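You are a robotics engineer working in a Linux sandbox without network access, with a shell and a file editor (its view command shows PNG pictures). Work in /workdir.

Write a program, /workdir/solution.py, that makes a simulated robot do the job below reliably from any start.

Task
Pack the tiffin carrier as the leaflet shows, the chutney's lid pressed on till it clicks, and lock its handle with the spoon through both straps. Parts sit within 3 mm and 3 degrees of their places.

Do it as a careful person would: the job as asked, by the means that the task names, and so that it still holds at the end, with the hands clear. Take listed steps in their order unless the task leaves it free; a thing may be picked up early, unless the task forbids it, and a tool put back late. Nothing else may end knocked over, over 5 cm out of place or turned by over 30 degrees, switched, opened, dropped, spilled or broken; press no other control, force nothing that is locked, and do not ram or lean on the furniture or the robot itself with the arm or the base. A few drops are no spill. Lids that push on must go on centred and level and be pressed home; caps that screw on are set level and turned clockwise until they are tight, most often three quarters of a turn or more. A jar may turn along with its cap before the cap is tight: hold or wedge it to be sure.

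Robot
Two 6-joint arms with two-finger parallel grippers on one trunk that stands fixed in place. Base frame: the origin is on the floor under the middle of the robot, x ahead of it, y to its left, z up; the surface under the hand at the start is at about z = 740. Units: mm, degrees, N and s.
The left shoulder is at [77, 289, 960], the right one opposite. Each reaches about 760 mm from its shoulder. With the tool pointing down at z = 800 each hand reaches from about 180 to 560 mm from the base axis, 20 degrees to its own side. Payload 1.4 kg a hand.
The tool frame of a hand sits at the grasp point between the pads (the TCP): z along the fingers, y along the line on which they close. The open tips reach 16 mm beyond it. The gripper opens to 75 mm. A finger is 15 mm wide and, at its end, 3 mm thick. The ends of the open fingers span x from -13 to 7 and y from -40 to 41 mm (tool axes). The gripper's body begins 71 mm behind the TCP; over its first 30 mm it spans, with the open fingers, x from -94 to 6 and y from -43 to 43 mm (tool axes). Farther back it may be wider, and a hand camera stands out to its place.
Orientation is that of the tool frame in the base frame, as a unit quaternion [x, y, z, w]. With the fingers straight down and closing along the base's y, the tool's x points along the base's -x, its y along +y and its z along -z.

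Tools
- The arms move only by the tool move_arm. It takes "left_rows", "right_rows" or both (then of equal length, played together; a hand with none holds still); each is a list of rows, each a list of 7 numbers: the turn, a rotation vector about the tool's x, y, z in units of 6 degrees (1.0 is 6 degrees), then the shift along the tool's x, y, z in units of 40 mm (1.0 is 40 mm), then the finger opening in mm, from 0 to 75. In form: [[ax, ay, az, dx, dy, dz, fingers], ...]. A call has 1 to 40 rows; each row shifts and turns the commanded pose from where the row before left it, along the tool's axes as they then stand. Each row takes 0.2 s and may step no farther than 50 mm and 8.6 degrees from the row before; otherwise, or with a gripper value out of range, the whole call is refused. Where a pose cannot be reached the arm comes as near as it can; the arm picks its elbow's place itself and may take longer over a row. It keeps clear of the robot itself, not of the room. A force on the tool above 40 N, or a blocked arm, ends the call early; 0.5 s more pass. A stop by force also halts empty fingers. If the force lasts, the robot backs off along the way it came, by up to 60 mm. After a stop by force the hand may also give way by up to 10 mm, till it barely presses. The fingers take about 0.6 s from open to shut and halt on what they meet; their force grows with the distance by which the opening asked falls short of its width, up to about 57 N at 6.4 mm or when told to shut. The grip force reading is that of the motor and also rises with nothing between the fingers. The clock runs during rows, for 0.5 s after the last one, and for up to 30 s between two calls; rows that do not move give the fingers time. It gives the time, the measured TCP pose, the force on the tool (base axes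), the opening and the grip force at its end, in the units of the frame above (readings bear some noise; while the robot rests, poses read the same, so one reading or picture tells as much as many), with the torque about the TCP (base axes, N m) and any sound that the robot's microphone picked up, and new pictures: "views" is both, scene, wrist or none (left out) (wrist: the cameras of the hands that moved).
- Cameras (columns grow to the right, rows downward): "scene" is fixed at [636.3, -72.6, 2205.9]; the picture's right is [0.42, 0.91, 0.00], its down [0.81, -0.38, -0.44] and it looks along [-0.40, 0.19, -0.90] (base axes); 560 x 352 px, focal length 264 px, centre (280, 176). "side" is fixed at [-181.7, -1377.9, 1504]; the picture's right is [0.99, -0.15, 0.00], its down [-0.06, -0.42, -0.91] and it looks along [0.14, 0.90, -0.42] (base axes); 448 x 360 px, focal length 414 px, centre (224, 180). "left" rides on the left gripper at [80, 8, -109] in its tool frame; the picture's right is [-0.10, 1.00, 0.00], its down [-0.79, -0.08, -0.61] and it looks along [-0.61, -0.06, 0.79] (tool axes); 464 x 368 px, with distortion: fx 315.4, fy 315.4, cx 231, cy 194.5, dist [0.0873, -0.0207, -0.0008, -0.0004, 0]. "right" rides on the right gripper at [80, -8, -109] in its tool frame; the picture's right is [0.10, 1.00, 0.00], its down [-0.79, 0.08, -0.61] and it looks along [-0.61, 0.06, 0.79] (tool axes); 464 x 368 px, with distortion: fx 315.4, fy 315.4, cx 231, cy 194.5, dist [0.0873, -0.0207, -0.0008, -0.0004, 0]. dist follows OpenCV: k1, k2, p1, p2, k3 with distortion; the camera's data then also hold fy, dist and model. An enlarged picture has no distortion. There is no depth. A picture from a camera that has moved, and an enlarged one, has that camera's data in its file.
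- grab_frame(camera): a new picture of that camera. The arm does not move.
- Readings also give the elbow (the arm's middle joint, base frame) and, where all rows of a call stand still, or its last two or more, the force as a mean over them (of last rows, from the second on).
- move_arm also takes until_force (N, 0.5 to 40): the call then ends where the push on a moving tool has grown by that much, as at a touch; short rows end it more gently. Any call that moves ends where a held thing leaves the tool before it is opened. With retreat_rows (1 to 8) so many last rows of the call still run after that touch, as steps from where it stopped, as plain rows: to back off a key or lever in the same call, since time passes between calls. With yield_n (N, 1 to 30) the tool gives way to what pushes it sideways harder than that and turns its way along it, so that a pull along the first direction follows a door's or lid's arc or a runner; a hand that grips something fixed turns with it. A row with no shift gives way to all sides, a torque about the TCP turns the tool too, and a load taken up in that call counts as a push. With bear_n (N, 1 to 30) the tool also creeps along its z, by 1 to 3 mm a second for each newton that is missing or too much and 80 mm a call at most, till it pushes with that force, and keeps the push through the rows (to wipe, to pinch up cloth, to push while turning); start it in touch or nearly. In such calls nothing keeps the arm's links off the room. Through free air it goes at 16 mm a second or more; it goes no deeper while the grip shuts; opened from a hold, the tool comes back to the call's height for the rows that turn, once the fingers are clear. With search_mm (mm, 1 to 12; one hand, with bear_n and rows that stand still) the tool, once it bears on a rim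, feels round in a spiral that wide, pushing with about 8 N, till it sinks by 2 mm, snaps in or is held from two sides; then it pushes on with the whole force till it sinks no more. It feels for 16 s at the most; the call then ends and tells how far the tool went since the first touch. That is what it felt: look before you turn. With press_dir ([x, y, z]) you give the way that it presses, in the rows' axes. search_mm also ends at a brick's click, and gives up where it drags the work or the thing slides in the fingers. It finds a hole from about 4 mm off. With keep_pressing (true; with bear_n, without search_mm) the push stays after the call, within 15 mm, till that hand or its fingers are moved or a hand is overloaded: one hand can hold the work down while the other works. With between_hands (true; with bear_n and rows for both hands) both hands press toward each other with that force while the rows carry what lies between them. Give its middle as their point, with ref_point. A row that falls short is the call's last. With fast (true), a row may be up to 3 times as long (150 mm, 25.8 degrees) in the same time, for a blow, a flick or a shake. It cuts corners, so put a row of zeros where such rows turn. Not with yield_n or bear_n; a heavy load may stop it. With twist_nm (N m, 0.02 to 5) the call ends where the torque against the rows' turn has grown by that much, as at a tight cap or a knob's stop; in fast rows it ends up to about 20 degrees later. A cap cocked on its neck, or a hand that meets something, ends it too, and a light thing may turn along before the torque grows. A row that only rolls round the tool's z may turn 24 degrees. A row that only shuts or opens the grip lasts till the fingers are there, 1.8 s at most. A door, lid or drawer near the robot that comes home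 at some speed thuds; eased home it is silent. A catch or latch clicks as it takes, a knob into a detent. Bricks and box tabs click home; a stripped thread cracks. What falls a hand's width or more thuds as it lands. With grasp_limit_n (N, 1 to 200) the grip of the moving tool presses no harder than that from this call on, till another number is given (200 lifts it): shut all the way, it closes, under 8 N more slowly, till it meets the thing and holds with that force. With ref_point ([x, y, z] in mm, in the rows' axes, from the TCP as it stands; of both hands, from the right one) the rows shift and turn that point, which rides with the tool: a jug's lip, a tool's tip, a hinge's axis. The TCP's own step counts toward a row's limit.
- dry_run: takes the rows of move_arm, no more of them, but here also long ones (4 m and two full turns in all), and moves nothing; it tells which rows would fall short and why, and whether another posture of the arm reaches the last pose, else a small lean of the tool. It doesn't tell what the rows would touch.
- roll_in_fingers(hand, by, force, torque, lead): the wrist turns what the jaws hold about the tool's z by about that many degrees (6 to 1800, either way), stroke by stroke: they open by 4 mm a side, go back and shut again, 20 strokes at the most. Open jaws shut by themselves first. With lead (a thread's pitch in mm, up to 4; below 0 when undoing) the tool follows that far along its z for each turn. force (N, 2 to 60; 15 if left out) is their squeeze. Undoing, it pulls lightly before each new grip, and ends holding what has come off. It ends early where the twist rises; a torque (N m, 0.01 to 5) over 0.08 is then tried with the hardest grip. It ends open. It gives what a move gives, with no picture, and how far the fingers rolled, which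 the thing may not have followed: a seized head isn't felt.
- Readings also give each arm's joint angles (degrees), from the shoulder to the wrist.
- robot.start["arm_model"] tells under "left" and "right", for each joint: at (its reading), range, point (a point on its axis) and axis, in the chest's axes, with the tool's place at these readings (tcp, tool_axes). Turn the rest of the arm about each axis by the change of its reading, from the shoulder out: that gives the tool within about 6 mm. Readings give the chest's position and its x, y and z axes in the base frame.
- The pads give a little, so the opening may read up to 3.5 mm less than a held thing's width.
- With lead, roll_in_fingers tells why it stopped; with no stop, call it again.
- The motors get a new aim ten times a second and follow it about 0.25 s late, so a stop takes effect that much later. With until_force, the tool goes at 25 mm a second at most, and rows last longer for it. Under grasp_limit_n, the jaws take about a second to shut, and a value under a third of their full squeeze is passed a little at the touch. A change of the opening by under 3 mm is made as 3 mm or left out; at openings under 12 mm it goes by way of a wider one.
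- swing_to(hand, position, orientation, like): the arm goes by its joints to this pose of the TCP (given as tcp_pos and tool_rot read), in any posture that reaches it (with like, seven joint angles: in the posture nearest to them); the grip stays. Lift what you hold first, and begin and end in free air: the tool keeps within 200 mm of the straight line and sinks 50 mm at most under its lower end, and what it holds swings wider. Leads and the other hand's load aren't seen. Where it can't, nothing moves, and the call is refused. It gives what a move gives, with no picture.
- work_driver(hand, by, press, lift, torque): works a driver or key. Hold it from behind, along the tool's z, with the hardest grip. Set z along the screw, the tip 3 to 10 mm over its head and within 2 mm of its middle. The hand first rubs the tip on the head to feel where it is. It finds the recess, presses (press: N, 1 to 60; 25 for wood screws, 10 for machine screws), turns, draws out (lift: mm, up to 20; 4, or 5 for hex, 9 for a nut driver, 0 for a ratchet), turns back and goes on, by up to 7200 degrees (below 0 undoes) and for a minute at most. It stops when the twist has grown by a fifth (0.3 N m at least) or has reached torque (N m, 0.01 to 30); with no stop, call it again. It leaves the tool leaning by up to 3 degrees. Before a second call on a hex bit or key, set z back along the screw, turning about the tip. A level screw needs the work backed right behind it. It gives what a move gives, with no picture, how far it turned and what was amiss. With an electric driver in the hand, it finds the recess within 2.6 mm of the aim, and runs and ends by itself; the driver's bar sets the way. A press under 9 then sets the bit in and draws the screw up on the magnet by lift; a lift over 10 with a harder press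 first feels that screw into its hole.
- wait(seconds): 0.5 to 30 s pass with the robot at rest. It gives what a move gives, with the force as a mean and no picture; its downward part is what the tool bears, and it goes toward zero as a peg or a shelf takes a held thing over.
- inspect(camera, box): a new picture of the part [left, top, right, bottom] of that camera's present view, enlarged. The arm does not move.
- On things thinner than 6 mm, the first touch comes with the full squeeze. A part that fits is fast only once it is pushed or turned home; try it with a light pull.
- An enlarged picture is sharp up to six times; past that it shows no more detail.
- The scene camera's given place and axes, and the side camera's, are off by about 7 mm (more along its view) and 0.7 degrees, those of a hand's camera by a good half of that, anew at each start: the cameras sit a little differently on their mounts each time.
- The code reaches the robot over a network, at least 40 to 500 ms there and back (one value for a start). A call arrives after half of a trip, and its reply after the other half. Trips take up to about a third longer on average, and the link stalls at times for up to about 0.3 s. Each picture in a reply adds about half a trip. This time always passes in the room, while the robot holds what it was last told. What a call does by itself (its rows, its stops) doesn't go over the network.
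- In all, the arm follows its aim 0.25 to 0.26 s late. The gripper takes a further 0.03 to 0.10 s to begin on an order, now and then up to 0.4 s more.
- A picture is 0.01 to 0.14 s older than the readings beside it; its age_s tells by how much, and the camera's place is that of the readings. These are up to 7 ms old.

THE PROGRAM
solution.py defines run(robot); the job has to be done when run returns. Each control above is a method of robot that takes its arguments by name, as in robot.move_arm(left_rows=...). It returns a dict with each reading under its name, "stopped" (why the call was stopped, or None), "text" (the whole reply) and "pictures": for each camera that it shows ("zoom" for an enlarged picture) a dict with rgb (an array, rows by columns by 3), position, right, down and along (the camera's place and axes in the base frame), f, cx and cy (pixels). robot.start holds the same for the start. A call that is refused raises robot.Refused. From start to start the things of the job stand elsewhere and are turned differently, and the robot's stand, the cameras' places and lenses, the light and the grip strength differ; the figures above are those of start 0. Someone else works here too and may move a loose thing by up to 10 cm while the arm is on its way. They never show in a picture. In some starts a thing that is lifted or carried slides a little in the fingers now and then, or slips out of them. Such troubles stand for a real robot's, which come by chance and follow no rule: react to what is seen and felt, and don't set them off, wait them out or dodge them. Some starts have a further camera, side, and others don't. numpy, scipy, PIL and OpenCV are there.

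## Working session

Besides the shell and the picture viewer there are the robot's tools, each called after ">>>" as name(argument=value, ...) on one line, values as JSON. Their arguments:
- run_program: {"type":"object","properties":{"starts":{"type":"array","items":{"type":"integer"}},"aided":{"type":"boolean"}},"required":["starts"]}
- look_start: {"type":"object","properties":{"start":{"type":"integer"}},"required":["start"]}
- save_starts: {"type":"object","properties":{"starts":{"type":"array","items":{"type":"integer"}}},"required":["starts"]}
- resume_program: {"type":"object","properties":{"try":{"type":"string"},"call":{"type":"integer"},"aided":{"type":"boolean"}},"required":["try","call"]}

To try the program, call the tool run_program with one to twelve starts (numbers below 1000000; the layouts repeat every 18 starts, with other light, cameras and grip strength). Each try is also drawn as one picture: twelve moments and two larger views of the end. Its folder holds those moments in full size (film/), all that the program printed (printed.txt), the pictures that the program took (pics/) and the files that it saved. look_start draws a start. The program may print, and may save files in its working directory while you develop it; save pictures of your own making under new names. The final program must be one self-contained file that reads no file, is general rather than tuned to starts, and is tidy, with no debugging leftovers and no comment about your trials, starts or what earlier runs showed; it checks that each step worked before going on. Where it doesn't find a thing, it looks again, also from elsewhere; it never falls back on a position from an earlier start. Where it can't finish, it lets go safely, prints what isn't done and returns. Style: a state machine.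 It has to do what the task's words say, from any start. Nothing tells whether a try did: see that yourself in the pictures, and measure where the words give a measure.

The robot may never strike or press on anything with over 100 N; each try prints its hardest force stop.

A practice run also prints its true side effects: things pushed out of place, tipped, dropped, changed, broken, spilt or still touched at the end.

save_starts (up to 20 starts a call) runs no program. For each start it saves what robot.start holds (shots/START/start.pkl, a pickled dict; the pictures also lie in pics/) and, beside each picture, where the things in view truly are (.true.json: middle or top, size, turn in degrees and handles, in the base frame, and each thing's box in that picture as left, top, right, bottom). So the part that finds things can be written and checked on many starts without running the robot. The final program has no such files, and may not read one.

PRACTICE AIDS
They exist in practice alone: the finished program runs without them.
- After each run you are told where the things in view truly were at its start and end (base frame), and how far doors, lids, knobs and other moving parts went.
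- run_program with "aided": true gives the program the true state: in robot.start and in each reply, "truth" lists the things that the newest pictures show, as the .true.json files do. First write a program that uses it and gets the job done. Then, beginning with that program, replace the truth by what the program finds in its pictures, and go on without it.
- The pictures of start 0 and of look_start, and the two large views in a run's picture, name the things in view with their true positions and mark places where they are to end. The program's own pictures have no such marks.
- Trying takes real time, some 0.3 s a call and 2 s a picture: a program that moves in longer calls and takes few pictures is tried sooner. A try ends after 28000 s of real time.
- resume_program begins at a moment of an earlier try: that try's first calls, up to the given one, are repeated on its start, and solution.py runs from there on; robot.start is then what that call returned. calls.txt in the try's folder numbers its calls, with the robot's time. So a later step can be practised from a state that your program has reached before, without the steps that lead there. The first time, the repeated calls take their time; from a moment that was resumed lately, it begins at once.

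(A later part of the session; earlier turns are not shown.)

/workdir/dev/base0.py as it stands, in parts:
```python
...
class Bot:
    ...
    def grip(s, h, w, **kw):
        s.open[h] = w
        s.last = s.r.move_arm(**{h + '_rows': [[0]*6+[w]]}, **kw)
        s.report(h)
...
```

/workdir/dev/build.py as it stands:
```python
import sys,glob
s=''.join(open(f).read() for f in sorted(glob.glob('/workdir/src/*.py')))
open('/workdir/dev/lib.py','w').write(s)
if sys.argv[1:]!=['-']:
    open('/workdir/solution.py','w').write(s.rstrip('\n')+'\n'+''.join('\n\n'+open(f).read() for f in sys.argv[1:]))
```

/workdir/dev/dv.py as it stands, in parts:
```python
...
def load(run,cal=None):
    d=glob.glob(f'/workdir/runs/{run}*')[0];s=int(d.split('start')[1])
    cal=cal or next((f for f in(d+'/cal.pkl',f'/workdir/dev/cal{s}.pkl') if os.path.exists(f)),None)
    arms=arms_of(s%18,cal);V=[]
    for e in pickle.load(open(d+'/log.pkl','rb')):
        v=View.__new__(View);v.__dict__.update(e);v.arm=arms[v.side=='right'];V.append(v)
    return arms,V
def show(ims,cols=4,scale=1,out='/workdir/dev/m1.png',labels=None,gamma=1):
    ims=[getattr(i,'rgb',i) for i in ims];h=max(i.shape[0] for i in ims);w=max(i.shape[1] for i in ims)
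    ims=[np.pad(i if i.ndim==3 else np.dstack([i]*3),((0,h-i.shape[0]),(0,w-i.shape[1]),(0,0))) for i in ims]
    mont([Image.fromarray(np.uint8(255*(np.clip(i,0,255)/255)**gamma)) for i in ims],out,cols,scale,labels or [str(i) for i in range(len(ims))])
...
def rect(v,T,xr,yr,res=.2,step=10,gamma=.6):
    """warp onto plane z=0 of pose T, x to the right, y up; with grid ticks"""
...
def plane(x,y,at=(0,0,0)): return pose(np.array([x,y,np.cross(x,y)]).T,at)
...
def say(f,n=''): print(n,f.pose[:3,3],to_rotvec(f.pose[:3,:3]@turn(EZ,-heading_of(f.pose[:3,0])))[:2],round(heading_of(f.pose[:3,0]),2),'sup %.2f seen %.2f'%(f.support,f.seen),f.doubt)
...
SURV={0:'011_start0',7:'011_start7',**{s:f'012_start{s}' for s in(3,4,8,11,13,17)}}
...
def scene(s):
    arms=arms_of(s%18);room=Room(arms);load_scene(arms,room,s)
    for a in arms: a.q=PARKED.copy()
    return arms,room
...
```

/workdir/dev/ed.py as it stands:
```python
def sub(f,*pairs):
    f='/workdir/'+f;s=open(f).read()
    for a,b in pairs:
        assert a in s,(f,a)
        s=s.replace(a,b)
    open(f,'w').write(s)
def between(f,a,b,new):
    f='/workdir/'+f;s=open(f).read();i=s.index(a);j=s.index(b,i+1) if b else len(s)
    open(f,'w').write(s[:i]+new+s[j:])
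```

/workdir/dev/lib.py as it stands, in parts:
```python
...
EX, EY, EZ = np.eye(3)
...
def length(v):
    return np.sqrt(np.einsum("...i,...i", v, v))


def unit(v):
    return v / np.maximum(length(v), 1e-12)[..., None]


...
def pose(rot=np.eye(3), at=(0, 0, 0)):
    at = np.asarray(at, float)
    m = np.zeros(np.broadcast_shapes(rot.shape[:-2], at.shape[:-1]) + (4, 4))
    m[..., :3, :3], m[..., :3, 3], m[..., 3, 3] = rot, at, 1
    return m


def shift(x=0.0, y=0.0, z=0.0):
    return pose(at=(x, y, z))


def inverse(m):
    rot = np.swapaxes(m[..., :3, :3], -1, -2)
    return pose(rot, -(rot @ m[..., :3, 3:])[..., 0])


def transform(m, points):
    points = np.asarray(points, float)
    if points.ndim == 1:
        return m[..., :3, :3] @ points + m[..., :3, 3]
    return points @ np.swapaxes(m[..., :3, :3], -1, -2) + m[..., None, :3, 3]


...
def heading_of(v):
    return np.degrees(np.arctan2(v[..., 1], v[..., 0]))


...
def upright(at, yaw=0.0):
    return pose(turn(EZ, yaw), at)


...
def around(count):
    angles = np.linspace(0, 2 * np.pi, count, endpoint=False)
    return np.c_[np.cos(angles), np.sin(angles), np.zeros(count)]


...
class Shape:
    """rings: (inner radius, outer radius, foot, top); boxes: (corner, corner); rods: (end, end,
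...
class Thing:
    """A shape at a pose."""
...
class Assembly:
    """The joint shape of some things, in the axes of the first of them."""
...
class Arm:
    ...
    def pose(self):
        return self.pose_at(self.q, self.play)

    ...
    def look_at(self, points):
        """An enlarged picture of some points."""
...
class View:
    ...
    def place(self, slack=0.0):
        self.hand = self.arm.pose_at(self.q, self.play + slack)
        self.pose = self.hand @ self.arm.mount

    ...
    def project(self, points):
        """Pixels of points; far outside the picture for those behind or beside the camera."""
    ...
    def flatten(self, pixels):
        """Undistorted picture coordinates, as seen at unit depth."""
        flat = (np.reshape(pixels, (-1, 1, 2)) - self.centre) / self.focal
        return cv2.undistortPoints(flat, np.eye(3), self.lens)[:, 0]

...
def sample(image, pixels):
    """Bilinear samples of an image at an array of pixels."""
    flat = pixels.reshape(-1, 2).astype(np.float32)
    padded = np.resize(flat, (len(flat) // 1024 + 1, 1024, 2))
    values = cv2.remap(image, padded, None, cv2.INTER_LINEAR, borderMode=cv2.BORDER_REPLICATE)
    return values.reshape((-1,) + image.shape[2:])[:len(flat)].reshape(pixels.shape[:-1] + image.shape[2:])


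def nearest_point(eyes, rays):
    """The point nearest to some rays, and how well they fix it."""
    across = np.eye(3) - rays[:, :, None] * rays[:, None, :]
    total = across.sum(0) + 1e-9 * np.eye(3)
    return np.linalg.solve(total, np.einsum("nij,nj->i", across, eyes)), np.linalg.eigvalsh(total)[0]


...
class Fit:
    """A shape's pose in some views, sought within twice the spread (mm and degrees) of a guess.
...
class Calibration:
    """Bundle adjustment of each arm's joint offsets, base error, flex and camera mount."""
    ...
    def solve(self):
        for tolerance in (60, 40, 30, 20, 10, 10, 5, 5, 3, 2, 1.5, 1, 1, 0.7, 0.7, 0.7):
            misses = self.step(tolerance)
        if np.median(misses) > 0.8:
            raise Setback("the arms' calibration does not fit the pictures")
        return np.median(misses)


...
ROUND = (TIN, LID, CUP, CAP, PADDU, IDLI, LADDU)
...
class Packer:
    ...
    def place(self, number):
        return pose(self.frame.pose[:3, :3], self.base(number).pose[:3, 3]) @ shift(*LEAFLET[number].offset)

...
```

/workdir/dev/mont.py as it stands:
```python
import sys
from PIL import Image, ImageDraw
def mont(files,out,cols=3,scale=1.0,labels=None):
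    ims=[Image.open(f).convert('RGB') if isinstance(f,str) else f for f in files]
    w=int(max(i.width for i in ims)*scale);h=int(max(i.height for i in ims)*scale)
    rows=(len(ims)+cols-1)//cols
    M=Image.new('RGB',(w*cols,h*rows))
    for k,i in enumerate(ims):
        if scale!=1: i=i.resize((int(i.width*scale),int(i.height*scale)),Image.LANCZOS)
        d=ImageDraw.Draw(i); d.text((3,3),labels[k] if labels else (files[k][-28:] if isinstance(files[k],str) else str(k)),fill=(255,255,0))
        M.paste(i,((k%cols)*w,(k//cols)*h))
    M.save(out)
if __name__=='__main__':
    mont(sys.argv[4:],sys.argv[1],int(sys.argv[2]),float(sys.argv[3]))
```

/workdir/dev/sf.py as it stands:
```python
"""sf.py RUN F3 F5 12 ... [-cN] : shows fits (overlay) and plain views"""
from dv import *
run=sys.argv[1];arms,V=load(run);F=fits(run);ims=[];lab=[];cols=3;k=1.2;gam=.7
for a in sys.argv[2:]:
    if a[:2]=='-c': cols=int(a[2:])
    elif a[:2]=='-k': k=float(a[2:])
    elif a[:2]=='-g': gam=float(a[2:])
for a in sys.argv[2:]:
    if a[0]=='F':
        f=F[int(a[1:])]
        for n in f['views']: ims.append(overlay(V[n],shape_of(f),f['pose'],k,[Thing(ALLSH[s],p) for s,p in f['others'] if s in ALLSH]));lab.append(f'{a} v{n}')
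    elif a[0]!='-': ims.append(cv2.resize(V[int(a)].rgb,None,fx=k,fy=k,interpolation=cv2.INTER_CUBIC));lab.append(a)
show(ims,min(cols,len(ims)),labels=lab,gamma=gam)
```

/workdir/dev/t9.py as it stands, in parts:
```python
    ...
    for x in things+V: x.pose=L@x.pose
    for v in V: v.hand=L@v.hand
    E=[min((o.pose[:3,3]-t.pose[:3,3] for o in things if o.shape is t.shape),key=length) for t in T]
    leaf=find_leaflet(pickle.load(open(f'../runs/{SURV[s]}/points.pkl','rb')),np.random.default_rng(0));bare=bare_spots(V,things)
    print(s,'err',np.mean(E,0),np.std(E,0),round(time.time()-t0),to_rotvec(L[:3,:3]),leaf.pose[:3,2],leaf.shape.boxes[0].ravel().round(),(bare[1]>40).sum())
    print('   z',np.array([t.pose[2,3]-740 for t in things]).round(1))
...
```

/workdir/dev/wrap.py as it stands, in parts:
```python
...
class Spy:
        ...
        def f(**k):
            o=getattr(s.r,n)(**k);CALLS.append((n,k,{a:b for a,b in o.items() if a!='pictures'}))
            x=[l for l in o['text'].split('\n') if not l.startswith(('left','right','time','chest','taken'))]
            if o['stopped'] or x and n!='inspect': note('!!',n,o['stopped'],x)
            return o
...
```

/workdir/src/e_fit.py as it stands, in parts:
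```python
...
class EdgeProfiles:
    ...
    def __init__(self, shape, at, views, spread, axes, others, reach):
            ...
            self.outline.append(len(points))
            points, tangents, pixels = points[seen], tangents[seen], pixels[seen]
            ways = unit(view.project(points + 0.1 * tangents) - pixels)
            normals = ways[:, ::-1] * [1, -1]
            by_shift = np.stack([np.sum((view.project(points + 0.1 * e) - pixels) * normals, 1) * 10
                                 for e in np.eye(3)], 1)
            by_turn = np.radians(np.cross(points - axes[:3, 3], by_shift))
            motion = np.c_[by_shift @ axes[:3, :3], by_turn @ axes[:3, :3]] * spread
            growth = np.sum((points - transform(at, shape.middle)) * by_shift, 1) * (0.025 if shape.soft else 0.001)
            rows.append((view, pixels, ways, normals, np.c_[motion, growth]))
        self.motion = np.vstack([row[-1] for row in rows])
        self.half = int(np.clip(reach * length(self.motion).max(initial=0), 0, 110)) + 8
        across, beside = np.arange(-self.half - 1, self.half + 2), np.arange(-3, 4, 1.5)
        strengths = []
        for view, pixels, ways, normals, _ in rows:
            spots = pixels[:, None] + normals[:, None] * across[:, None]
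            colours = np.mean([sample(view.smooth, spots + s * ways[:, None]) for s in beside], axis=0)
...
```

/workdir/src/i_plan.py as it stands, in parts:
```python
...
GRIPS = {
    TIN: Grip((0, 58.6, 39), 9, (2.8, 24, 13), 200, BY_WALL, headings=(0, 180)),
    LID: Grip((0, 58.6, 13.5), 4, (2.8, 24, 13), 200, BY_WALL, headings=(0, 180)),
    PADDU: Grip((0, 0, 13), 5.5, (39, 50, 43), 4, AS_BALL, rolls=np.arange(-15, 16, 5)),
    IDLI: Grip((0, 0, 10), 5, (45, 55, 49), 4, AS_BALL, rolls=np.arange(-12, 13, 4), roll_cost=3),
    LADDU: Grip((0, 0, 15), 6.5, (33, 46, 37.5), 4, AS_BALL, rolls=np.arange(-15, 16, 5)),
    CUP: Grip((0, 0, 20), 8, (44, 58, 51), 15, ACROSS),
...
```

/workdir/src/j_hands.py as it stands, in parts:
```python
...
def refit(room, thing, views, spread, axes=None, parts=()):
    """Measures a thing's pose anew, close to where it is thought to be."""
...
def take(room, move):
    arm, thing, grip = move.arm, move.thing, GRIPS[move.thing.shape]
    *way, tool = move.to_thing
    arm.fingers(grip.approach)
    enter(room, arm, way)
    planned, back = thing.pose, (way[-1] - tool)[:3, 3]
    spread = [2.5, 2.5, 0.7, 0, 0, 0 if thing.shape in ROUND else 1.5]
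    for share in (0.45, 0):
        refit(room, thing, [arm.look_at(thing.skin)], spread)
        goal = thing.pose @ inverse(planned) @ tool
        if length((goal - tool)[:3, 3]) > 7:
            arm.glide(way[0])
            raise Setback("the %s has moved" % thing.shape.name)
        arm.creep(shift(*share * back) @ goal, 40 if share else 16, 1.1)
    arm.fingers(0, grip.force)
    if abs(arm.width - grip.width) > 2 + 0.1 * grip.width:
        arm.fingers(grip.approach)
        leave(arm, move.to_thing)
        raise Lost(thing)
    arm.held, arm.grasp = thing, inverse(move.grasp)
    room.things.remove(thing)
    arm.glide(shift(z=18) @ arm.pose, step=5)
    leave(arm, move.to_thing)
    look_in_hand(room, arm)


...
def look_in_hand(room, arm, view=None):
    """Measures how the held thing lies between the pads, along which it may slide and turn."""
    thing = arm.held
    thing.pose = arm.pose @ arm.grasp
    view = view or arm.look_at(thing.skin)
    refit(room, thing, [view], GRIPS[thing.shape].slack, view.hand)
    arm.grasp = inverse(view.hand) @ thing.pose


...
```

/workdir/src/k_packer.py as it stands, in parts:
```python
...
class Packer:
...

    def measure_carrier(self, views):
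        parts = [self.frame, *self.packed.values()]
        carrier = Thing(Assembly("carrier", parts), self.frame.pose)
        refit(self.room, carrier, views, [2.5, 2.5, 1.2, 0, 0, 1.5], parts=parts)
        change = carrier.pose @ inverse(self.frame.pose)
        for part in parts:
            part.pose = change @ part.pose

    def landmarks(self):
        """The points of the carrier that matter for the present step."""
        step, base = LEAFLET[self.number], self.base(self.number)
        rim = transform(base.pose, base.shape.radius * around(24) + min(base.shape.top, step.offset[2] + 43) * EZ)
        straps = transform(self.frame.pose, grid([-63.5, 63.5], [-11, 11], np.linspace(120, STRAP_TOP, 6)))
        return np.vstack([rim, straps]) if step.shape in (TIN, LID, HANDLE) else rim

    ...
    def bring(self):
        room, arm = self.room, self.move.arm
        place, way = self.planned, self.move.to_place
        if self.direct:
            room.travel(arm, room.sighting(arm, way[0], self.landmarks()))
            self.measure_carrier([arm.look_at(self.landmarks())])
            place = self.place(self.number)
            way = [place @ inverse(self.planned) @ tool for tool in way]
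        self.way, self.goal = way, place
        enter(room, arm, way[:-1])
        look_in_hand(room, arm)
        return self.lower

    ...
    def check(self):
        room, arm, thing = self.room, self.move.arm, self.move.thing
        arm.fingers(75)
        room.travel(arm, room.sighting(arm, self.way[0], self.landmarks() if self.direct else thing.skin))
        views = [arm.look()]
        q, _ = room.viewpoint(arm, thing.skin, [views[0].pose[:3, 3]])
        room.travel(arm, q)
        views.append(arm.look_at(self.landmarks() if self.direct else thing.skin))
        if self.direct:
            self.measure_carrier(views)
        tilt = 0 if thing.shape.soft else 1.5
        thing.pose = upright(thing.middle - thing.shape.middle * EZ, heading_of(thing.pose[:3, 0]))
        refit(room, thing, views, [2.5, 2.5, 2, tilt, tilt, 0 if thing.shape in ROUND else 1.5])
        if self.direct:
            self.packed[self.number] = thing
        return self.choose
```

View /workdir/dev/m1.png

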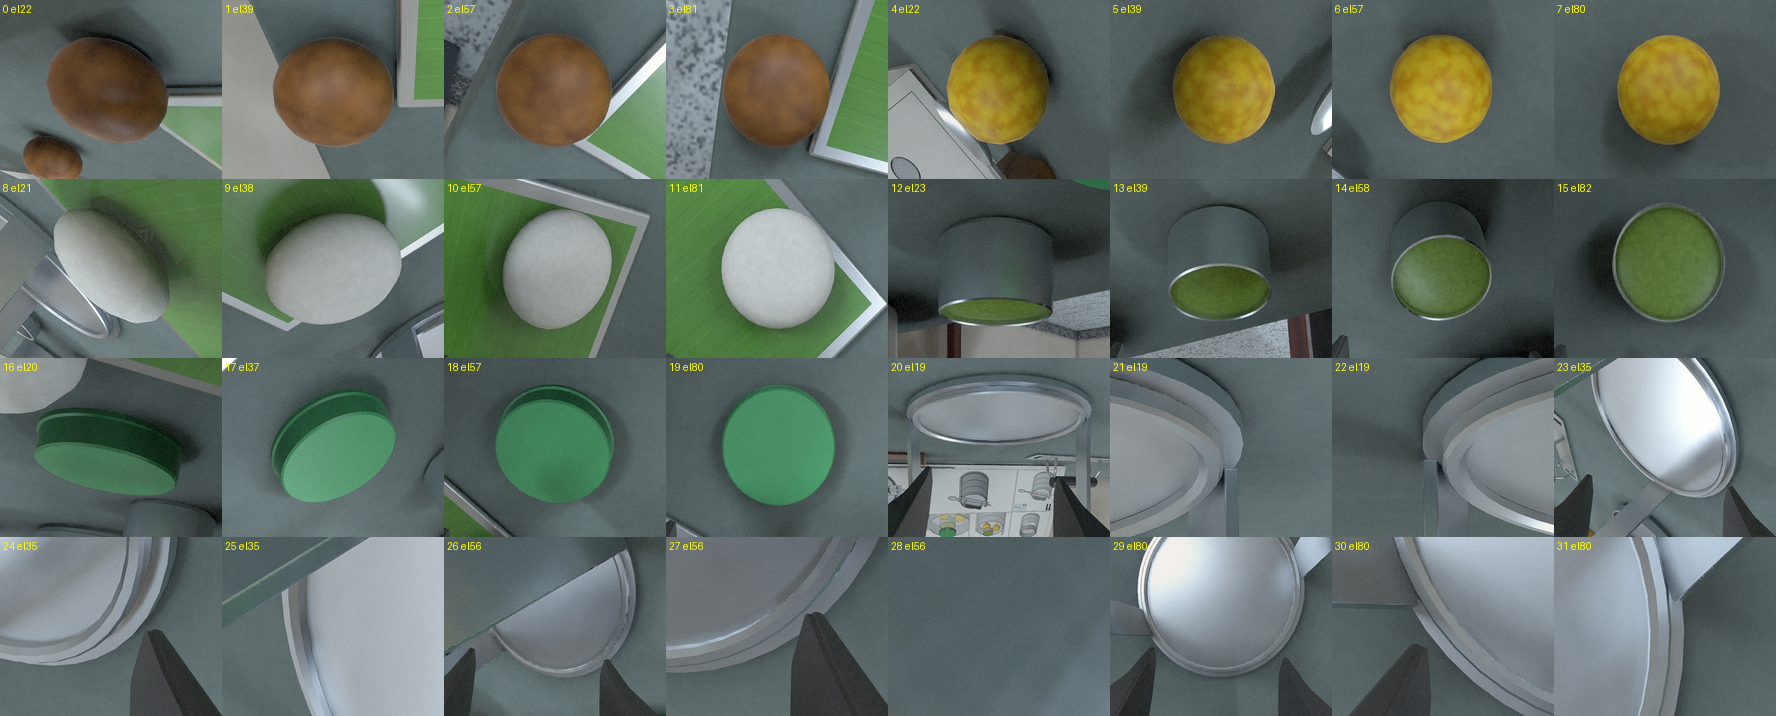

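```bash
cd /workdir/dev; cat > t14.py <<'E'
from dv import *
from scipy.optimize import least_squares
a,V=load('019');a,room=scene(0)
# food: contour by GrabCut-free radial edge search, then ellipse in plane normal to the ray
for i in(10,14,17):
    t=room.things[i];vs=[v for v in V if v.tag==i];f=Fit(t.shape,t.pose,vs,[2,2,2,0,0,0]);say(f,t.shape.name);c=transform(f.pose,t.shape.balls[0][0])
    for v in vs:
        e=v.pose[:3,3]-c;x=unit(np.cross(EZ,e));y=np.cross(unit(e),x);R=t.shape.balls[0][1];el=np.arcsin(unit(e)[2]);b0=np.hypot(R[0]*np.sin(el),R[2]*np.cos(el))
        sp=around(72)[:,:2]*[R[0],b0];k=np.linspace(.88,1.15,90);P=sp[:,None]*k[:,None];col=sample(v.smooth,v.project(c+P.reshape(-1,2)@[x,y]).reshape(72,90,2))
        g=length(col[:,4:]-col[:,:-4]);p=P[np.arange(72),g.argmax(1)+2]
        r=least_squares(lambda u:(length((p-u[:2])/u[2:])-1)*R[0],[0,0,R[0],b0],loss='soft_l1',f_scale=.2)
        print('  el',round(np.degrees(el)),r.x,'model b %.1f'%b0,'res %.2f'%np.percentile(abs(r.fun),85))
ims=[]
for i,n,xr,yr,res in((8,12,(17,25),(22,30),.02),(9,16,(17,31),(-1,13),.035),(0,21,(54,68),(-2,12),.035),(0,22,(54,68),(-2,12),.035)):
    t=room.things[i];vs=[v for v in V if v.tag==i];f=Fit(t.shape,t.pose,vs,[2,2,2,0,0,i==0]);say(f,t.shape.name);v=V[n];T=f.pose
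    e=transform(inverse(T),v.pose[:3,3]);ang=heading_of(e)+(-1 if n==21 else 1)*np.degrees(np.arccos(np.mean(xr)/length(e[:2])))
    ims.append(rect(v,T@upright([0,0,0],ang)@plane(EX,EZ),xr,yr,res,1,.7))
    if i==8: ims.append(rect(V[15],T@shift(z=28),(17,25),(-4,4),.02,1,.7));ims.append(rect(V[13],T@upright([0,0,0],heading_of(transform(inverse(T),V[13].pose[:3,3])))@plane(EY,EZ,(-21,0,0)),(-4,4),(22,30),.02,1,.7))
show(ims,3)
E
python3 t14.py
```

```text
paddu [ 393.94 -347.96  740.95] [0.   0.33] 0.0 sup 0.78 seen 4.00 [0.07 0.05 0.08 0.   0.   0.  ]
  el 17 [ 1.44 -0.29 19.89 15.1 ] model b 14.6 res 0.26
  el 35 [ 0.17 -0.97 19.93 16.71] model b 16.1 res 0.49
  el 54 [ 0.   -0.41 19.8  18.28] model b 17.8 res 0.26
  el 80 [-0.04 -0.16 19.79 19.8 ] model b 19.4 res 0.89
laddu [ 504.1  -189.1   740.64] [0.   0.33] 0.0 sup 0.91 seen 4.00 [0.05 0.04 0.07 0.   0.   0.  ]
  el 18 [-0.09  0.25 16.82 16.84] model b 16.2 res 0.22
  el 35 [-0.12 -0.28 16.89 16.91] model b 16.3 res 0.16
  el 54 [-0.05 -0.09 16.9  16.84] model b 16.4 res 0.15
  el 79 [ 0.14 -0.06 16.89 16.96] model b 16.5 res 0.07
idli [392.19 -92.76 745.79] [0.   0.33] 0.0 sup 0.78 seen 4.00 [0.05 0.05 0.07 0.   0.   0.  ]
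  el 17 [ 1.01 -0.69 23.17 12.43] model b 12.1 res 1.18
  el 35 [ 0.2  -1.21 22.97 16.5 ] model b 15.6 res 0.55
  el 55 [ 0.08 -1.65 23.01 19.97] model b 19.4 res 0.18
  el 80 [ 0.08 -0.25 22.74 22.64] model b 22.3 res 0.16
chutney cup [226.48  78.92 741.26] [0.   0.33] 0.0 sup 0.86 seen 4.00 [0.07 0.07 0.07 0.   0.   0.  ]
chutney lid [265.62   0.95 740.45] [0.   0.33] 0.0 sup 0.61 seen 2.90 [0.07 0.08 0.07 0.   0.   0.  ]
frame [400.51  45.84 741.91] [0.   0.33] 102.81 sup 0.92 seen 0.64 [0.08 0.1  0.13 0.   0.   0.08]
frame [400.51  45.84 741.91] [0.   0.33] 102.81 sup 0.92 seen 0.64 [0.08 0.1  0.13 0.   0.   0.08]
```

View /workdir/dev/m1.png

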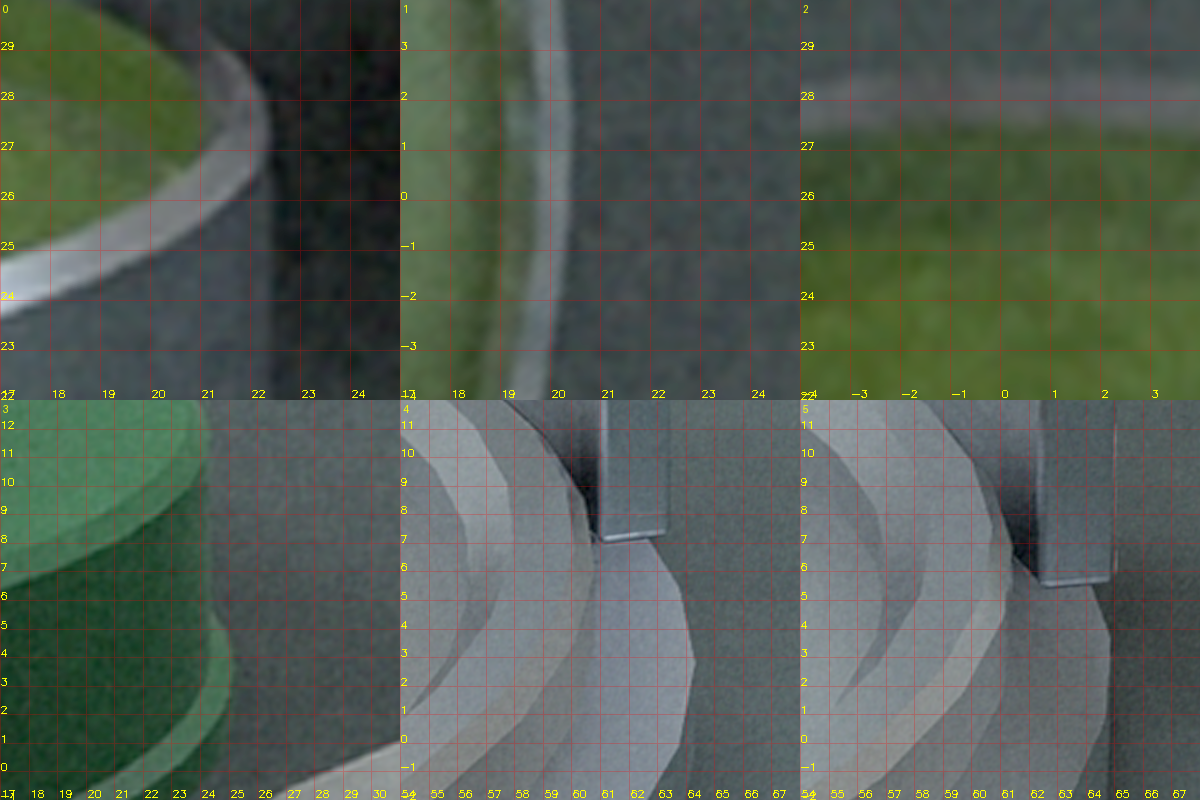

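```bash
cd /workdir/dev; cat > t15.py <<'E'
from dv import *
Calibration.VIEW_SPREAD=np.array([.2,.05,.05,.05,.08,.08])
for s in map(int,sys.argv[1:]):
    arms,V=load(SURV[s])
    for a in arms: a.mount=a.read_mount
    c=Calibration(arms,V);m=c.solve();sl=c.values[48:].reshape(-1,6);pl=np.array([v.play for v in V])
    print(s,round(m,2),'std',sl.std(0),'gain',1+(sl*pl).sum(0)/(pl*pl).sum(0))
    for own in c.own: print('   ',np.sort(((sl+pl)[own,0]/pl[own,0])).round(1))
E
export OMP_NUM_THREADS=1 OPENBLAS_NUM_THREADS=1; (python3 t15.py 0 3 > /tmp/a &  python3 t15.py 4 8 > /tmp/b; wait); cat /tmp/a /tmp/b | sed 's/  */ /g'
```

```text
0 0.25 std [0.07 0.01 0.02 0.01 0.03 0.04] gain [0.88 0.96 1.09 1.14 0.9 0.79]
 [0.1 0.8 0.8 0.9 0.9 0.9 0.9 0.9 1. 1. 1. 1. 1. 1. 1. 1. 1. 1.1 1.1 1.1 1.2 1.2 1.4 1.9]
 [-0.7 -0.1 0.2 0.4 0.5 0.6 0.6 0.6 0.8 0.8 0.8 0.9 0.9 0.9 0.9 1. 1. 1. 1. 1.1 1.2 1.2 1.2 1.4]
3 0.24 std [0.05 0.03 0.03 0.02 0.04 0.04] gain [0.96 0.91 1.26 0.86 0.76 0.82]
 [0.2 0.5 0.6 0.7 0.7 0.7 0.8 0.8 0.9 0.9 1. 1. 1. 1. 1. 1. 1. 1. 1.1 1.1 1.1 1.1 1.2 1.2 1.4]
 [0.2 0.4 0.5 0.6 0.7 0.8 0.8 0.9 0.9 1. 1. 1. 1. 1. 1.1 1.1 1.1 1.1 1.2 1.2 1.3 1.3 1.4 1.5 1.8]
4 0.25 std [0.04 0.02 0.02 0.02 0.03 0.03] gain [1.04 0.88 1.09 1.11 0.76 0.94]
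 [0.6 0.6 0.7 0.7 0.8 0.9 0.9 1. 1. 1. 1.1 1.1 1.1 1.2 1.2 1.2 1.2 1.2 1.2 1.3 1.3 1.3 1.4 1.5 1.5]
 [0.4 0.5 0.7 0.8 0.8 0.9 0.9 0.9 0.9 0.9 1. 1. 1. 1. 1. 1.1 1.1 1.2 1.2 1.2 1.2 1.3 1.4 1.5 1.5]
8 0.28 std [0.04 0.01 0.01 0.01 0.03 0.03] gain [1. 1.02 1.04 0.82 0.88 0.93]
 [0.5 0.5 0.7 0.7 0.8 0.8 0.9 0.9 1. 1. 1. 1. 1. 1. 1. 1. 1. 1. 1. 1. 1.1 1.1 1.1 1.2 1.3]
 [0.6 0.6 0.6 0.7 0.7 0.9 0.9 0.9 1. 1. 1. 1. 1. 1.1 1.1 1.2 1.2 1.2 1.2 1.4 1.4 1.4 1.4 1.4 1.5]
```

```bash
cd /workdir && python3 - <<'E'
import sys; sys.path.insert(0,'dev')
from ed import *
between('src/bb_parts.py','CUP = Shape','HANDLE = Shape','''CUP = Shape("chutney cup", rings=[(0, 22, 0, 25), (20.8, 22, 25, 27.9)], circles=[(21.9, 27.8), (20.9, 27.8), (22, 0.3)])
CAP = Shape("chutney lid", rings=[(0, 23.3, 0, 11.4), (23, 24, 0, 10.6), (24, 24.8, 0, 2)],
            circles=[(24, 10.8), (24.8, 0.2)])
PADDU = Shape("paddu", balls=[[(0, 0, 13), (20, 20, 14.7)]], soft=True)
IDLI = Shape("idli", balls=[[(0, 0, 10), (23, 23, 11.2)]], soft=True)
LADDU = Shape("laddu", balls=[[(0, 0, 15), (16.9, 16.9, 16.9)]], soft=True)
''')
E
python3 dev/build.py -; cd dev; cat > t16.py <<'E'
from dv import *
arms,V=load('019');a,room=scene(0)
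tracks=[]
for i in(10,14,17,8,9):
    t=room.things[i];t.pose=upright(t.pose[:3,3]);vs=[v for v in V if v.tag==i]
    fs=[Fit(t.shape,t.pose,[v],[2,2,2,0,0,0]) for v in vs];cs=np.array([transform(f.pose,t.shape.middle) for f in fs]);eyes=np.array([v.pose[:3,3] for v in vs])
    p,_=nearest_point(eyes,unit(cs-eyes));d=cs-p;u=unit(cs-eyes);dep=(d*u).sum(1)
    print(t.shape.name,p-t.shape.middle,'lat',length(d-dep[:,None]*u),'depth',dep,'sup',np.array([f.support for f in fs]))
    tracks.append([(v,v.flatten(v.project(c))[0]) for v,c in zip(vs,cs)])
arms2,S=load(SURV[0])
for a in arms2: a.mount=a.read_mount
ex=[v for t in tracks for v,_ in t]
for v in ex: v.arm=arms2[1]
old=lib.feature_tracks;base=old(S)
for rep in(0,4):
    lib.feature_tracks=lambda views:base+[[(views.index(v),f) for v,f in t] for t in tracks]*rep
    for a in arms2: a.mount=a.read_mount
    c=Calibration(arms2,S+ex);c.solve();print(c.values[24:48]);
    for v in ex: v.place()
    for t in tracks:
        eyes=np.array([v.pose[:3,3] for v,_ in t]);u=unit(np.array([v.pose[:3,:3]@np.r_[f,1] for v,f in t]));p,_=nearest_point(eyes,u);print('  ',p,length(np.cross(p-eyes,u)))
E
python3 t16.py | sed 's/  */ /g'
```

```text
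paddu [ 394.32 -348.28 740.72] lat [1. 0.35 0.39 0.47] depth [0.35 0.11 0.56 0.81] sup [1. 0.98 0.97 0.95]
laddu [ 504.14 -189.08 740.64] lat [0.27 0.27 0.06 0.21] depth [-0.32 -0.37 -0.15 -0.08] sup [0.97 0.97 1. 1. ]
idli [392.52 -92.59 745.36] lat [0.64 0.42 0.57 0.3 ] depth [0.19 0.4 0.46 1.04] sup [0.77 0.88 1. 0.98]
chutney cup [226.07 79.47 741.57] lat [0.1 0.22 1.35 1.24] depth [1.53 4.99 1.55 4.92] sup [0.91 0.8 0.92 0.95]
chutney lid [265.47 2.2 741.27] lat [0.97 0.48 0.8 0.61] depth [2.31 5.97 3.05 2.62] sup [0.92 0.88 0.98 0.97]
[ -0.08 -0.28 -0.06 -3.1 -0.84 1.35 -10.8 -2.22 -0.95 0.2 -0.8 -0.08 0. 0.01 0.01 0.02 0.04 0.01 -2.14 1.82 -1.69 -0.13 0.03 0.02]
 [ 394.15 -348.12 753.28] [0.96 0.33 0.39 0.45]
 [ 503.82 -188.92 755.75] [0.28 0.23 0.06 0.32]
 [392.17 -92.53 754.94] [0.57 0.46 0.56 0.21]
 [225.66 79.49 754.41] [0.1 0.22 1.26 1.16]
 [265.14 2.26 746.09] [0.89 0.46 0.75 0.55]
[ -0.08 -0.27 0.08 -3.18 -0.84 1.36 -11.08 -1.88 -1.01 0.24 -0.81 -0.08 0. 0.01 -0.01 0.06 0.04 -0.01 -2.3 2.01 -1.55 -0.12 0.05 0.03]
 [ 393.83 -347.34 752.94] [0.57 0.32 0.34 0.24]
 [ 503.6 -188.4 755.47] [0.23 0.12 0.26 0.48]
 [391.7 -92.16 755.04] [0.35 0.57 0.56 0.22]
 [225.35 79.87 754.64] [0.18 0.19 1.1 1.03]
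 [264.74 2.75 746.17] [0.44 0.33 0.38 0.28]
```

```bash
cd /workdir && awk '$1>21 && $1<78' runs/018_start0/trace.txt | cut -d' ' -f1,3,7- ; python3 - <<'E'
import sys; sys.path.insert(0,'dev')
from ed import *
sub('dev/t9.py',("    for v in V: v.hand=L@v.hand\n","    for v in V: v.hand=L@v.hand\n    for t in things: t.pose=upright(t.middle-t.shape.middle*EZ if t.shape in ROUND else t.pose[:3,3],heading_of(t.pose[:3,0]))\n"),(",leaf.pose[:3,2],leaf.shape.boxes[0].ravel().round(),(bare[1]>40).sum()",""))
sub('src/i_plan.py',('(39, 50, 43)','(40, 51, 42.5)'),('(45, 55, 49)','(46, 56, 48.5)'),('(33, 46, 37.5)','(34, 46, 37)'))
sub('src/j_hands.py',('''    thing = arm.held
    thing.pose = arm.pose @ arm.grasp
    view = view or arm.look_at(thing.skin)
    refit(room, thing, [view], GRIPS[thing.shape].slack, view.hand)
''','''    shape = arm.held.shape
    squeezed = [[middle, (radii[0], arm.width / 2, radii[2])] for middle, radii in shape.balls]
    thing = Thing(Shape(shape.name, balls=squeezed, soft=True) if shape.soft else shape, arm.pose @ arm.grasp)
    view = view or arm.look_at(thing.skin)
    refit(room, thing, [view], GRIPS[shape].slack, view.hand, [arm.held])
'''),('if abs(arm.width - grip.width) > 2 + 0.1 * grip.width:','if not 0.8 * grip.width - 1.5 < arm.width < grip.width + 2.5:'))
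sub('src/e_fit.py',('(0.025 if shape.soft else 0.001)','(0.008 if shape.soft else 0.001)'))
between('src/k_packer.py','    def measure_carrier','    def landmarks','''    def carrier_shift(self, view):
        """How the carrier has moved, as one view shows it."""
        parts = [self.frame, *self.packed.values()]
        carrier = Thing(Assembly("carrier", parts), self.frame.pose)
        refit(self.room, carrier, [view], [2.5, 2.5, 1.2, 0, 0, 1.5], parts=parts)
        return carrier.pose @ inverse(self.frame.pose)

    def follow_carrier(self, view):
        change = self.carrier_shift(view)
        for part in [self.frame, *self.packed.values()]:
            part.pose = change @ part.pose

    def anchored(self, view):
        """The view, placed so that it shows the carrier where that is known to be."""
        change = inverse(self.carrier_shift(view))
        view.pose, view.hand = change @ view.pose, change @ view.hand
        return view

''')
sub('src/k_packer.py',('self.measure_carrier([arm.look_at(self.landmarks())])','self.follow_carrier(arm.look_at(self.landmarks()))'),
('''            self.measure_carrier(views)
''','''            self.follow_carrier(views[0])
            self.anchored(views[1])
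'''))
E
python3 dev/build.py dev/util.py dev/e9.py dev/wrap.py; cd dev; export OMP_NUM_THREADS=1 OPENBLAS_NUM_THREADS=1; (python3 t9.py 0 3 7 11 > /tmp/a &  python3 t9.py 4 8 13 17 > /tmp/b; wait); cat /tmp/a /tmp/b | sed 's/  */ /g'
```

```text
23 0.6 957.4] [0 0.4 -0.2 0.2 0 -0.] F [-0.4 0.1 -1.]
25 0.7 939.3] [0.1 0.2 0.4 0.1 -0.1 -0.] F [-1.8 0.8 -1.2]
27 0.8 921.5] [0.1 -0.7 0.5 -0.1 0.2 0.1] F [-1.6 2.1 -1.5]
30 2.3 903.6] [1.2 -0.5 1.6 0 0 -0.4] F [1.3 -2.6 -0.4]
33 0.8 885.7] [0.4 0.6 0.6 0 0 -0.3] F [-2.7 1.3 -1.3]
36 1.8 867.9] [1.4 0.5 1.3 -0.1 0.2 -0.1] F [-1.5 0.2 -0.7]
39 1.2 850.] [0.9 0 1.1 0 0.1 0.] F [-2.6 2.6 -1.3]
42 4.2 832.1] [1.9 -1.6 3.1 -0.4 0 -0.1] F [2.6 -2.2 -0.4]
45 1.5 814.3] [1.1 0.4 1.3 0.5 0.2 -0.2] F [-3.6 2.9 -0.9]
48 1.7 796.4] [1.7 -0.4 1.3 0.1 0.3 0.1] F [2.6 -2.6 -1.2]
50 0.9 796.4] [0.8 -0.3 1.4 0 0.6 0.1] F [-2.3 1.2 -1.1]
54 3.6 786.4] [2.1 -1.3 2.1 0 -0.3 -0.1] F [0.1 -0.8 -0.9]
56 l
58 4.7 810.6] [3 -2.6 2.5 -0.3 -0.4 0.] F [0.7 -2.6 0.]
60 4.2 832.7] [2.3 -0.8 3.5 -0.1 -0.5 0.] F [-3.3 2.6 -0.1]
62 4.5 854.9] [2.1 -1.2 3.8 -0.4 -0.7 0.] F [0.1 0.6 1.2]
64 3.3 877.] [2.1 -0.7 2.4 -0.3 -0.6 0.] F [-2.4 2.1 -0.2]
66 3.3 899.1] [1.3 -0.4 3.1 -0.3 -0.6 -0.] F [-1.7 -0.4 0.6]
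68 1.6 921.2] [1.3 -0.4 0.9 -0.2 -0.5 0.] F [-1 1.5 -1.]
70 3.2 943.4] [1.2 -0.1 3 -0.3 -0.6 0.] F [-2.6 2.4 -0.4]
72 3.1 965.5] [2.1 -1.2 2 -0.4 -0.7 0.] F [-0.2 -0.3 -0.3]
74 l
MISSING idli
0 err [0.69 0.68 0. ] [0.27 0.53 0.7 ] 19 [0.02 0.31 0. ]
 z [-0.4 0.5 -0.7 0.3 1. -1.1 0.6 14.9 0.4 -0.7 -0.6 -1. 3.2 3.6 0. 3.4 3.9 4. 4.9]
3 err [-1.56 1.3 1.12] [1.17 0.45 1.51] 21 [-0.43 0.16 0. ]
 z [ 0.2 -1.3 1.7 1.6 1.8 -1.8 1.3 15. -1.9 -1.3 3.3 7.1 4.6 5.1 5.5 2.2 1.7 6.1 3.8]
7 err [0.64 1.98 0.54] [1.24 0.81 1.06] 20 [-0.03 0.03 0. ]
 z [-0.6 1.6 -1.6 1.8 0.5 -1.3 0.8 15. -1.1 -0. 4.9 4.7 5.4 5.3 -0.5 4.3 0.5 4.8 5.4]
11 err [0.25 1. 0.51] [1.21 1.09 0.92] 21 [-0.07 0.32 0. ]
 z [-0.5 0.7 0.1 1. 1.1 -1.6 1. 15.2 -1.8 0.1 4.5 5.4 4.9 5.1 2.1 4.5 0. 4.8 4.6]
4 err [0.11 0.89 0.16] [1.15 0.52 1.02] 21 [-0.28 -0.16 0. ]
 z [-1.3 -0. 1.1 0.1 1.8 -1. 1.8 15. -1.2 -1.4 3.7 3.4 0.9 3.8 1.8 4.3 4.3 4.4 3.9]
8 err [2.16 2.29 0.27] [1.71 0.8 1.11] 21 [-0.08 -0.11 0. ]
 z [ 0.1 2.2 1.2 -1.6 0.9 -1.2 0.2 14.9 -2.1 0.3 -0.2 -0.6 4.2 5. 0.3 4.3 4.5 4.4 4.5]
13 err [-0.67 2.44 0.37] [1.49 0.55 0.74] 20 [ 0.04 -0.05 0. ]
 z [-0. 1. 0.3 -0. 0.7 -1. 0.4 15.7 -1.5 0.2 4.4 4.2 3.8 4.8 0.7 4.6 1.5 -0. 4.2]
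17 err [-3.85 -2.78 0.15] [1.71 1.04 1.31] 21 [ 0.04 -0.13 0. ]
 z [ 0.7 -0.5 -0.1 -0.3 1.9 0.3 1. 16.4 -2.8 -0.3 1.4 4. 4.3 3.6 1. 4.5 5. -0. 4.9]
```

>>> run_program(starts=[0])

```text
start 0: the program crashed; ended at 443 s after 273 calls; force stops 0; side effects: tf paddu3 is still touched; picture: runs/020_start0/film.png
truly, at the start (base frame, mm): carrier frame middle [400.0, 45.0, 824.0], turned -77.0 degrees; tiffin tin middle [242.0, 222.0, 763.0], turned 77.0 degrees; tiffin tin middle [258.0, 403.0, 763.0], turned 105.0 degrees; tiffin tin middle [424.0, 420.0, 763.0], turned 96.0 degrees; shallow tiffin lid middle [396.0, 254.0, 748.0], turned 90.0 degrees; fried paddu dumpling middle [223.0, -103.0, 757.0], turned -90.0 degrees; fried paddu dumpling middle [301.0, -208.0, 757.0], turned -8.0 degrees; fried paddu dumpling middle [393.0, -349.0, 753.0], turned -135.0 degrees; fried paddu dumpling middle [550.0, -273.0, 753.0], turned 15.0 degrees; small idli middle [297.0, -79.0, 754.0], turned 14.0 degrees; small idli middle [204.0, -273.0, 754.0], turned 3.0 degrees; small idli middle [391.0, -93.0, 754.0], turned -115.0 degrees; boondi laddu middle [376.0, -195.0, 759.0], turned 169.0 degrees; boondi laddu middle [503.0, -190.0, 755.0], turned 53.0 degrees; chutney cup middle [225.0, 79.0, 754.0], turned 62.0 degrees; carrier handle middle [558.0, 207.0, 763.0], turned 84.0 degrees
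truly, at the end (base frame, mm): carrier frame middle [400.0, 45.0, 824.0], turned -77.0 degrees; tiffin tin middle [242.0, 222.0, 763.0], turned 77.0 degrees; tiffin tin middle [401.0, 45.0, 767.0], turned -79.0 degrees; tiffin tin middle [424.0, 420.0, 763.0], turned 96.0 degrees; shallow tiffin lid middle [396.0, 254.0, 748.0], turned 90.0 degrees; fried paddu dumpling middle [382.0, 17.0, 761.0], turned -20.0 degrees; fried paddu dumpling middle [373.0, 65.0, 761.0], turned 6.0 degrees; fried paddu dumpling middle [418.0, 74.0, 761.0], turned -145.0 degrees; fried paddu dumpling middle [513.0, -280.0, 806.0], turned 16.0 degrees; small idli middle [297.0, -79.0, 754.0], turned 14.0 degrees; small idli middle [204.0, -273.0, 754.0], turned 3.0 degrees; small idli middle [391.0, -93.0, 754.0], turned -115.0 degrees; boondi laddu middle [376.0, -195.0, 759.0], turned 169.0 degrees; boondi laddu middle [503.0, -190.0, 755.0], turned 53.0 degrees; chutney cup middle [225.0, 79.0, 754.0], turned 62.0 degrees; carrier handle middle [558.0, 207.0, 763.0], turned 84.0 degrees
Traceback (most recent call last):
  File "solution.py", line 1776, in run
    try: _run(Spy(robot))
         ~~~~^^^^^^^^^^^^
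  File "solution.py", line 1739, in run
    state=state()
  File "solution.py", line 1625, in fetch
    take(self.room, self.move)
    ~~~~^^^^^^^^^^^^^^^^^^^^^^
  File "solution.py", line 1481, in take
    look_in_hand(room, arm)
    ~~~~~~~~~~~~^^^^^^^^^^^
  File "solution.py", line 1495, in look_in_hand
    refit(room, thing, [view], GRIPS[shape].slack, view.hand, [arm.held])
    ~~~~~^^^^^^^^^^^^^^^^^^^^^^^^^^^^^^^^^^^^^^^^^^^^^^^^^^^^^^^^^^^^^^^^
  File "solution.py", line 1448, in refit
    raise Lost(thing)
<run_path>.Lost: the paddu is not where it was
```

```bash
cd /workdir && cat > dev/tr.sh <<'E'
#!/bin/bash
# tr.sh RUN [ntail]
for d in /workdir/runs/$1*; do echo $d | sed 's/.*runs.//'; grep -E '==|!!' $d/trace.txt | cut -c1-${W:-130}; tail -n ${2:-3} $d/trace.txt | cut -c1-130; done
E
chmod +x dev/tr.sh; dev/tr.sh 020
```

```text
020_start0
2 == MOVE tin left [96, 10, 0] [-87, 10, 0] merit -0.2 True
84 == PLACED 0 tin [-0.5 1 0.3] tilt 0.5 frame [400.8 44.8 739.7]
85 == MOVE paddu right [-24, -5, 10] [-7, -5, 10] merit -2.8 True
129 == PLACED 1 paddu [-0.3 0.2 0.8] tilt 0.0 frame [401.4 45.7 739.3]
131 == MOVE paddu left [-60, -5, -10] [13, -5, -10] merit -6.7 True
181 == PLACED 2 paddu [1 -2 0.6] tilt 0.0 frame [401.2 44.9 739.4]
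182 == MOVE paddu right [36, 40, 10] [33, 40, 10] merit -2.0 True
245 == PLACED 3 paddu [-0.7 -0.3 0.4] tilt 0.0 frame [403.1 45.9 739.7]
246 == MOVE paddu right [24, 40, -10] [14, 40, -10] merit -5.3 True
270 fingers r (0, 4) 32.9 4.5
273 F35 paddu [38] [517.8 -278.6 791.5] d [1.1 -0.4 -1.3 0 0 -0.] sup 0.70 seen 0.69 [0.5 0.1 0.7 0 0 0.]
273 F36 paddu [38] [518.8 -277.8 791.1] d [2.2 0.3 -1.7 0 0 -0.] sup 0.71 seen 0.70 [0.6 0.1 1 0 0 0.]
```

```bash
cd /workdir && grep -E 'fingers . \(0' runs/020_start0/trace.txt; grep -E 'F[0-9]+ ' runs/020_start0/trace.txt | awk '{for(i=1;i<=NF;i++) if($i=="sup") printf "%s %s %s %s/%s; ", $2,substr($3,1,4),$4,$(i+1),$(i+3)}'; cd dev; python3 sf.py 020 F35 F19 23 24 F22 -k1
```

```text
16 fingers l (0, 200) 2.3 57.0
96 fingers r (0, 4) 35.5 14.7
146 fingers l (0, 4) 32.6 6.1
206 fingers r (0, 4) 33.3 3.2
270 fingers r (0, 4) 32.9 4.5
F0 tin [0] 0.90/0.50; F1 tin [1] 0.97/0.45; F2 tin [2] 0.99/0.30; F3 carr [3] 0.95/0.54; F4 tin [4] 1.00/0.30; F5 carr [7] 0.98/0.60; F6 carr [8] 1.00/0.59; F7 tin [7, 0.99/1.49; F8 padd [9] 1.00/1.00; F9 padd [10] 0.98/1.00; F10 padd [11] 0.86/0.69; F11 carr [12] 0.96/0.35; F12 padd [13] 0.82/0.69; F13 carr [16] 0.98/0.34; F14 carr [17] 0.91/0.28; F15 padd [16, 0.99/1.89; F16 padd [18] 1.00/1.00; F17 padd [19] 1.00/1.00; F18 padd [20] 0.84/0.69; F19 carr [21] 0.97/0.38; F20 padd [22] 0.75/0.69; F21 carr [25] 0.96/0.50; F22 carr [26] 0.92/0.37; F23 padd [25, 1.00/1.86; F24 padd [27] 0.97/1.00; F25 padd [28] 1.00/1.00; F26 padd [29] 0.68/0.69; F27 padd [29] 0.75/0.69; F28 carr [30] 0.89/0.35; F29 padd [31] 0.73/0.70; F30 carr [34] 0.96/0.50; F31 carr [35] 0.98/0.39; F32 padd [34, 0.97/1.83; F33 padd [36] 1.00/1.00; F34 padd [37] 1.00/1.00; F35 padd [38] 0.70/0.69; F36 padd [38] 0.71/0.70; 
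```

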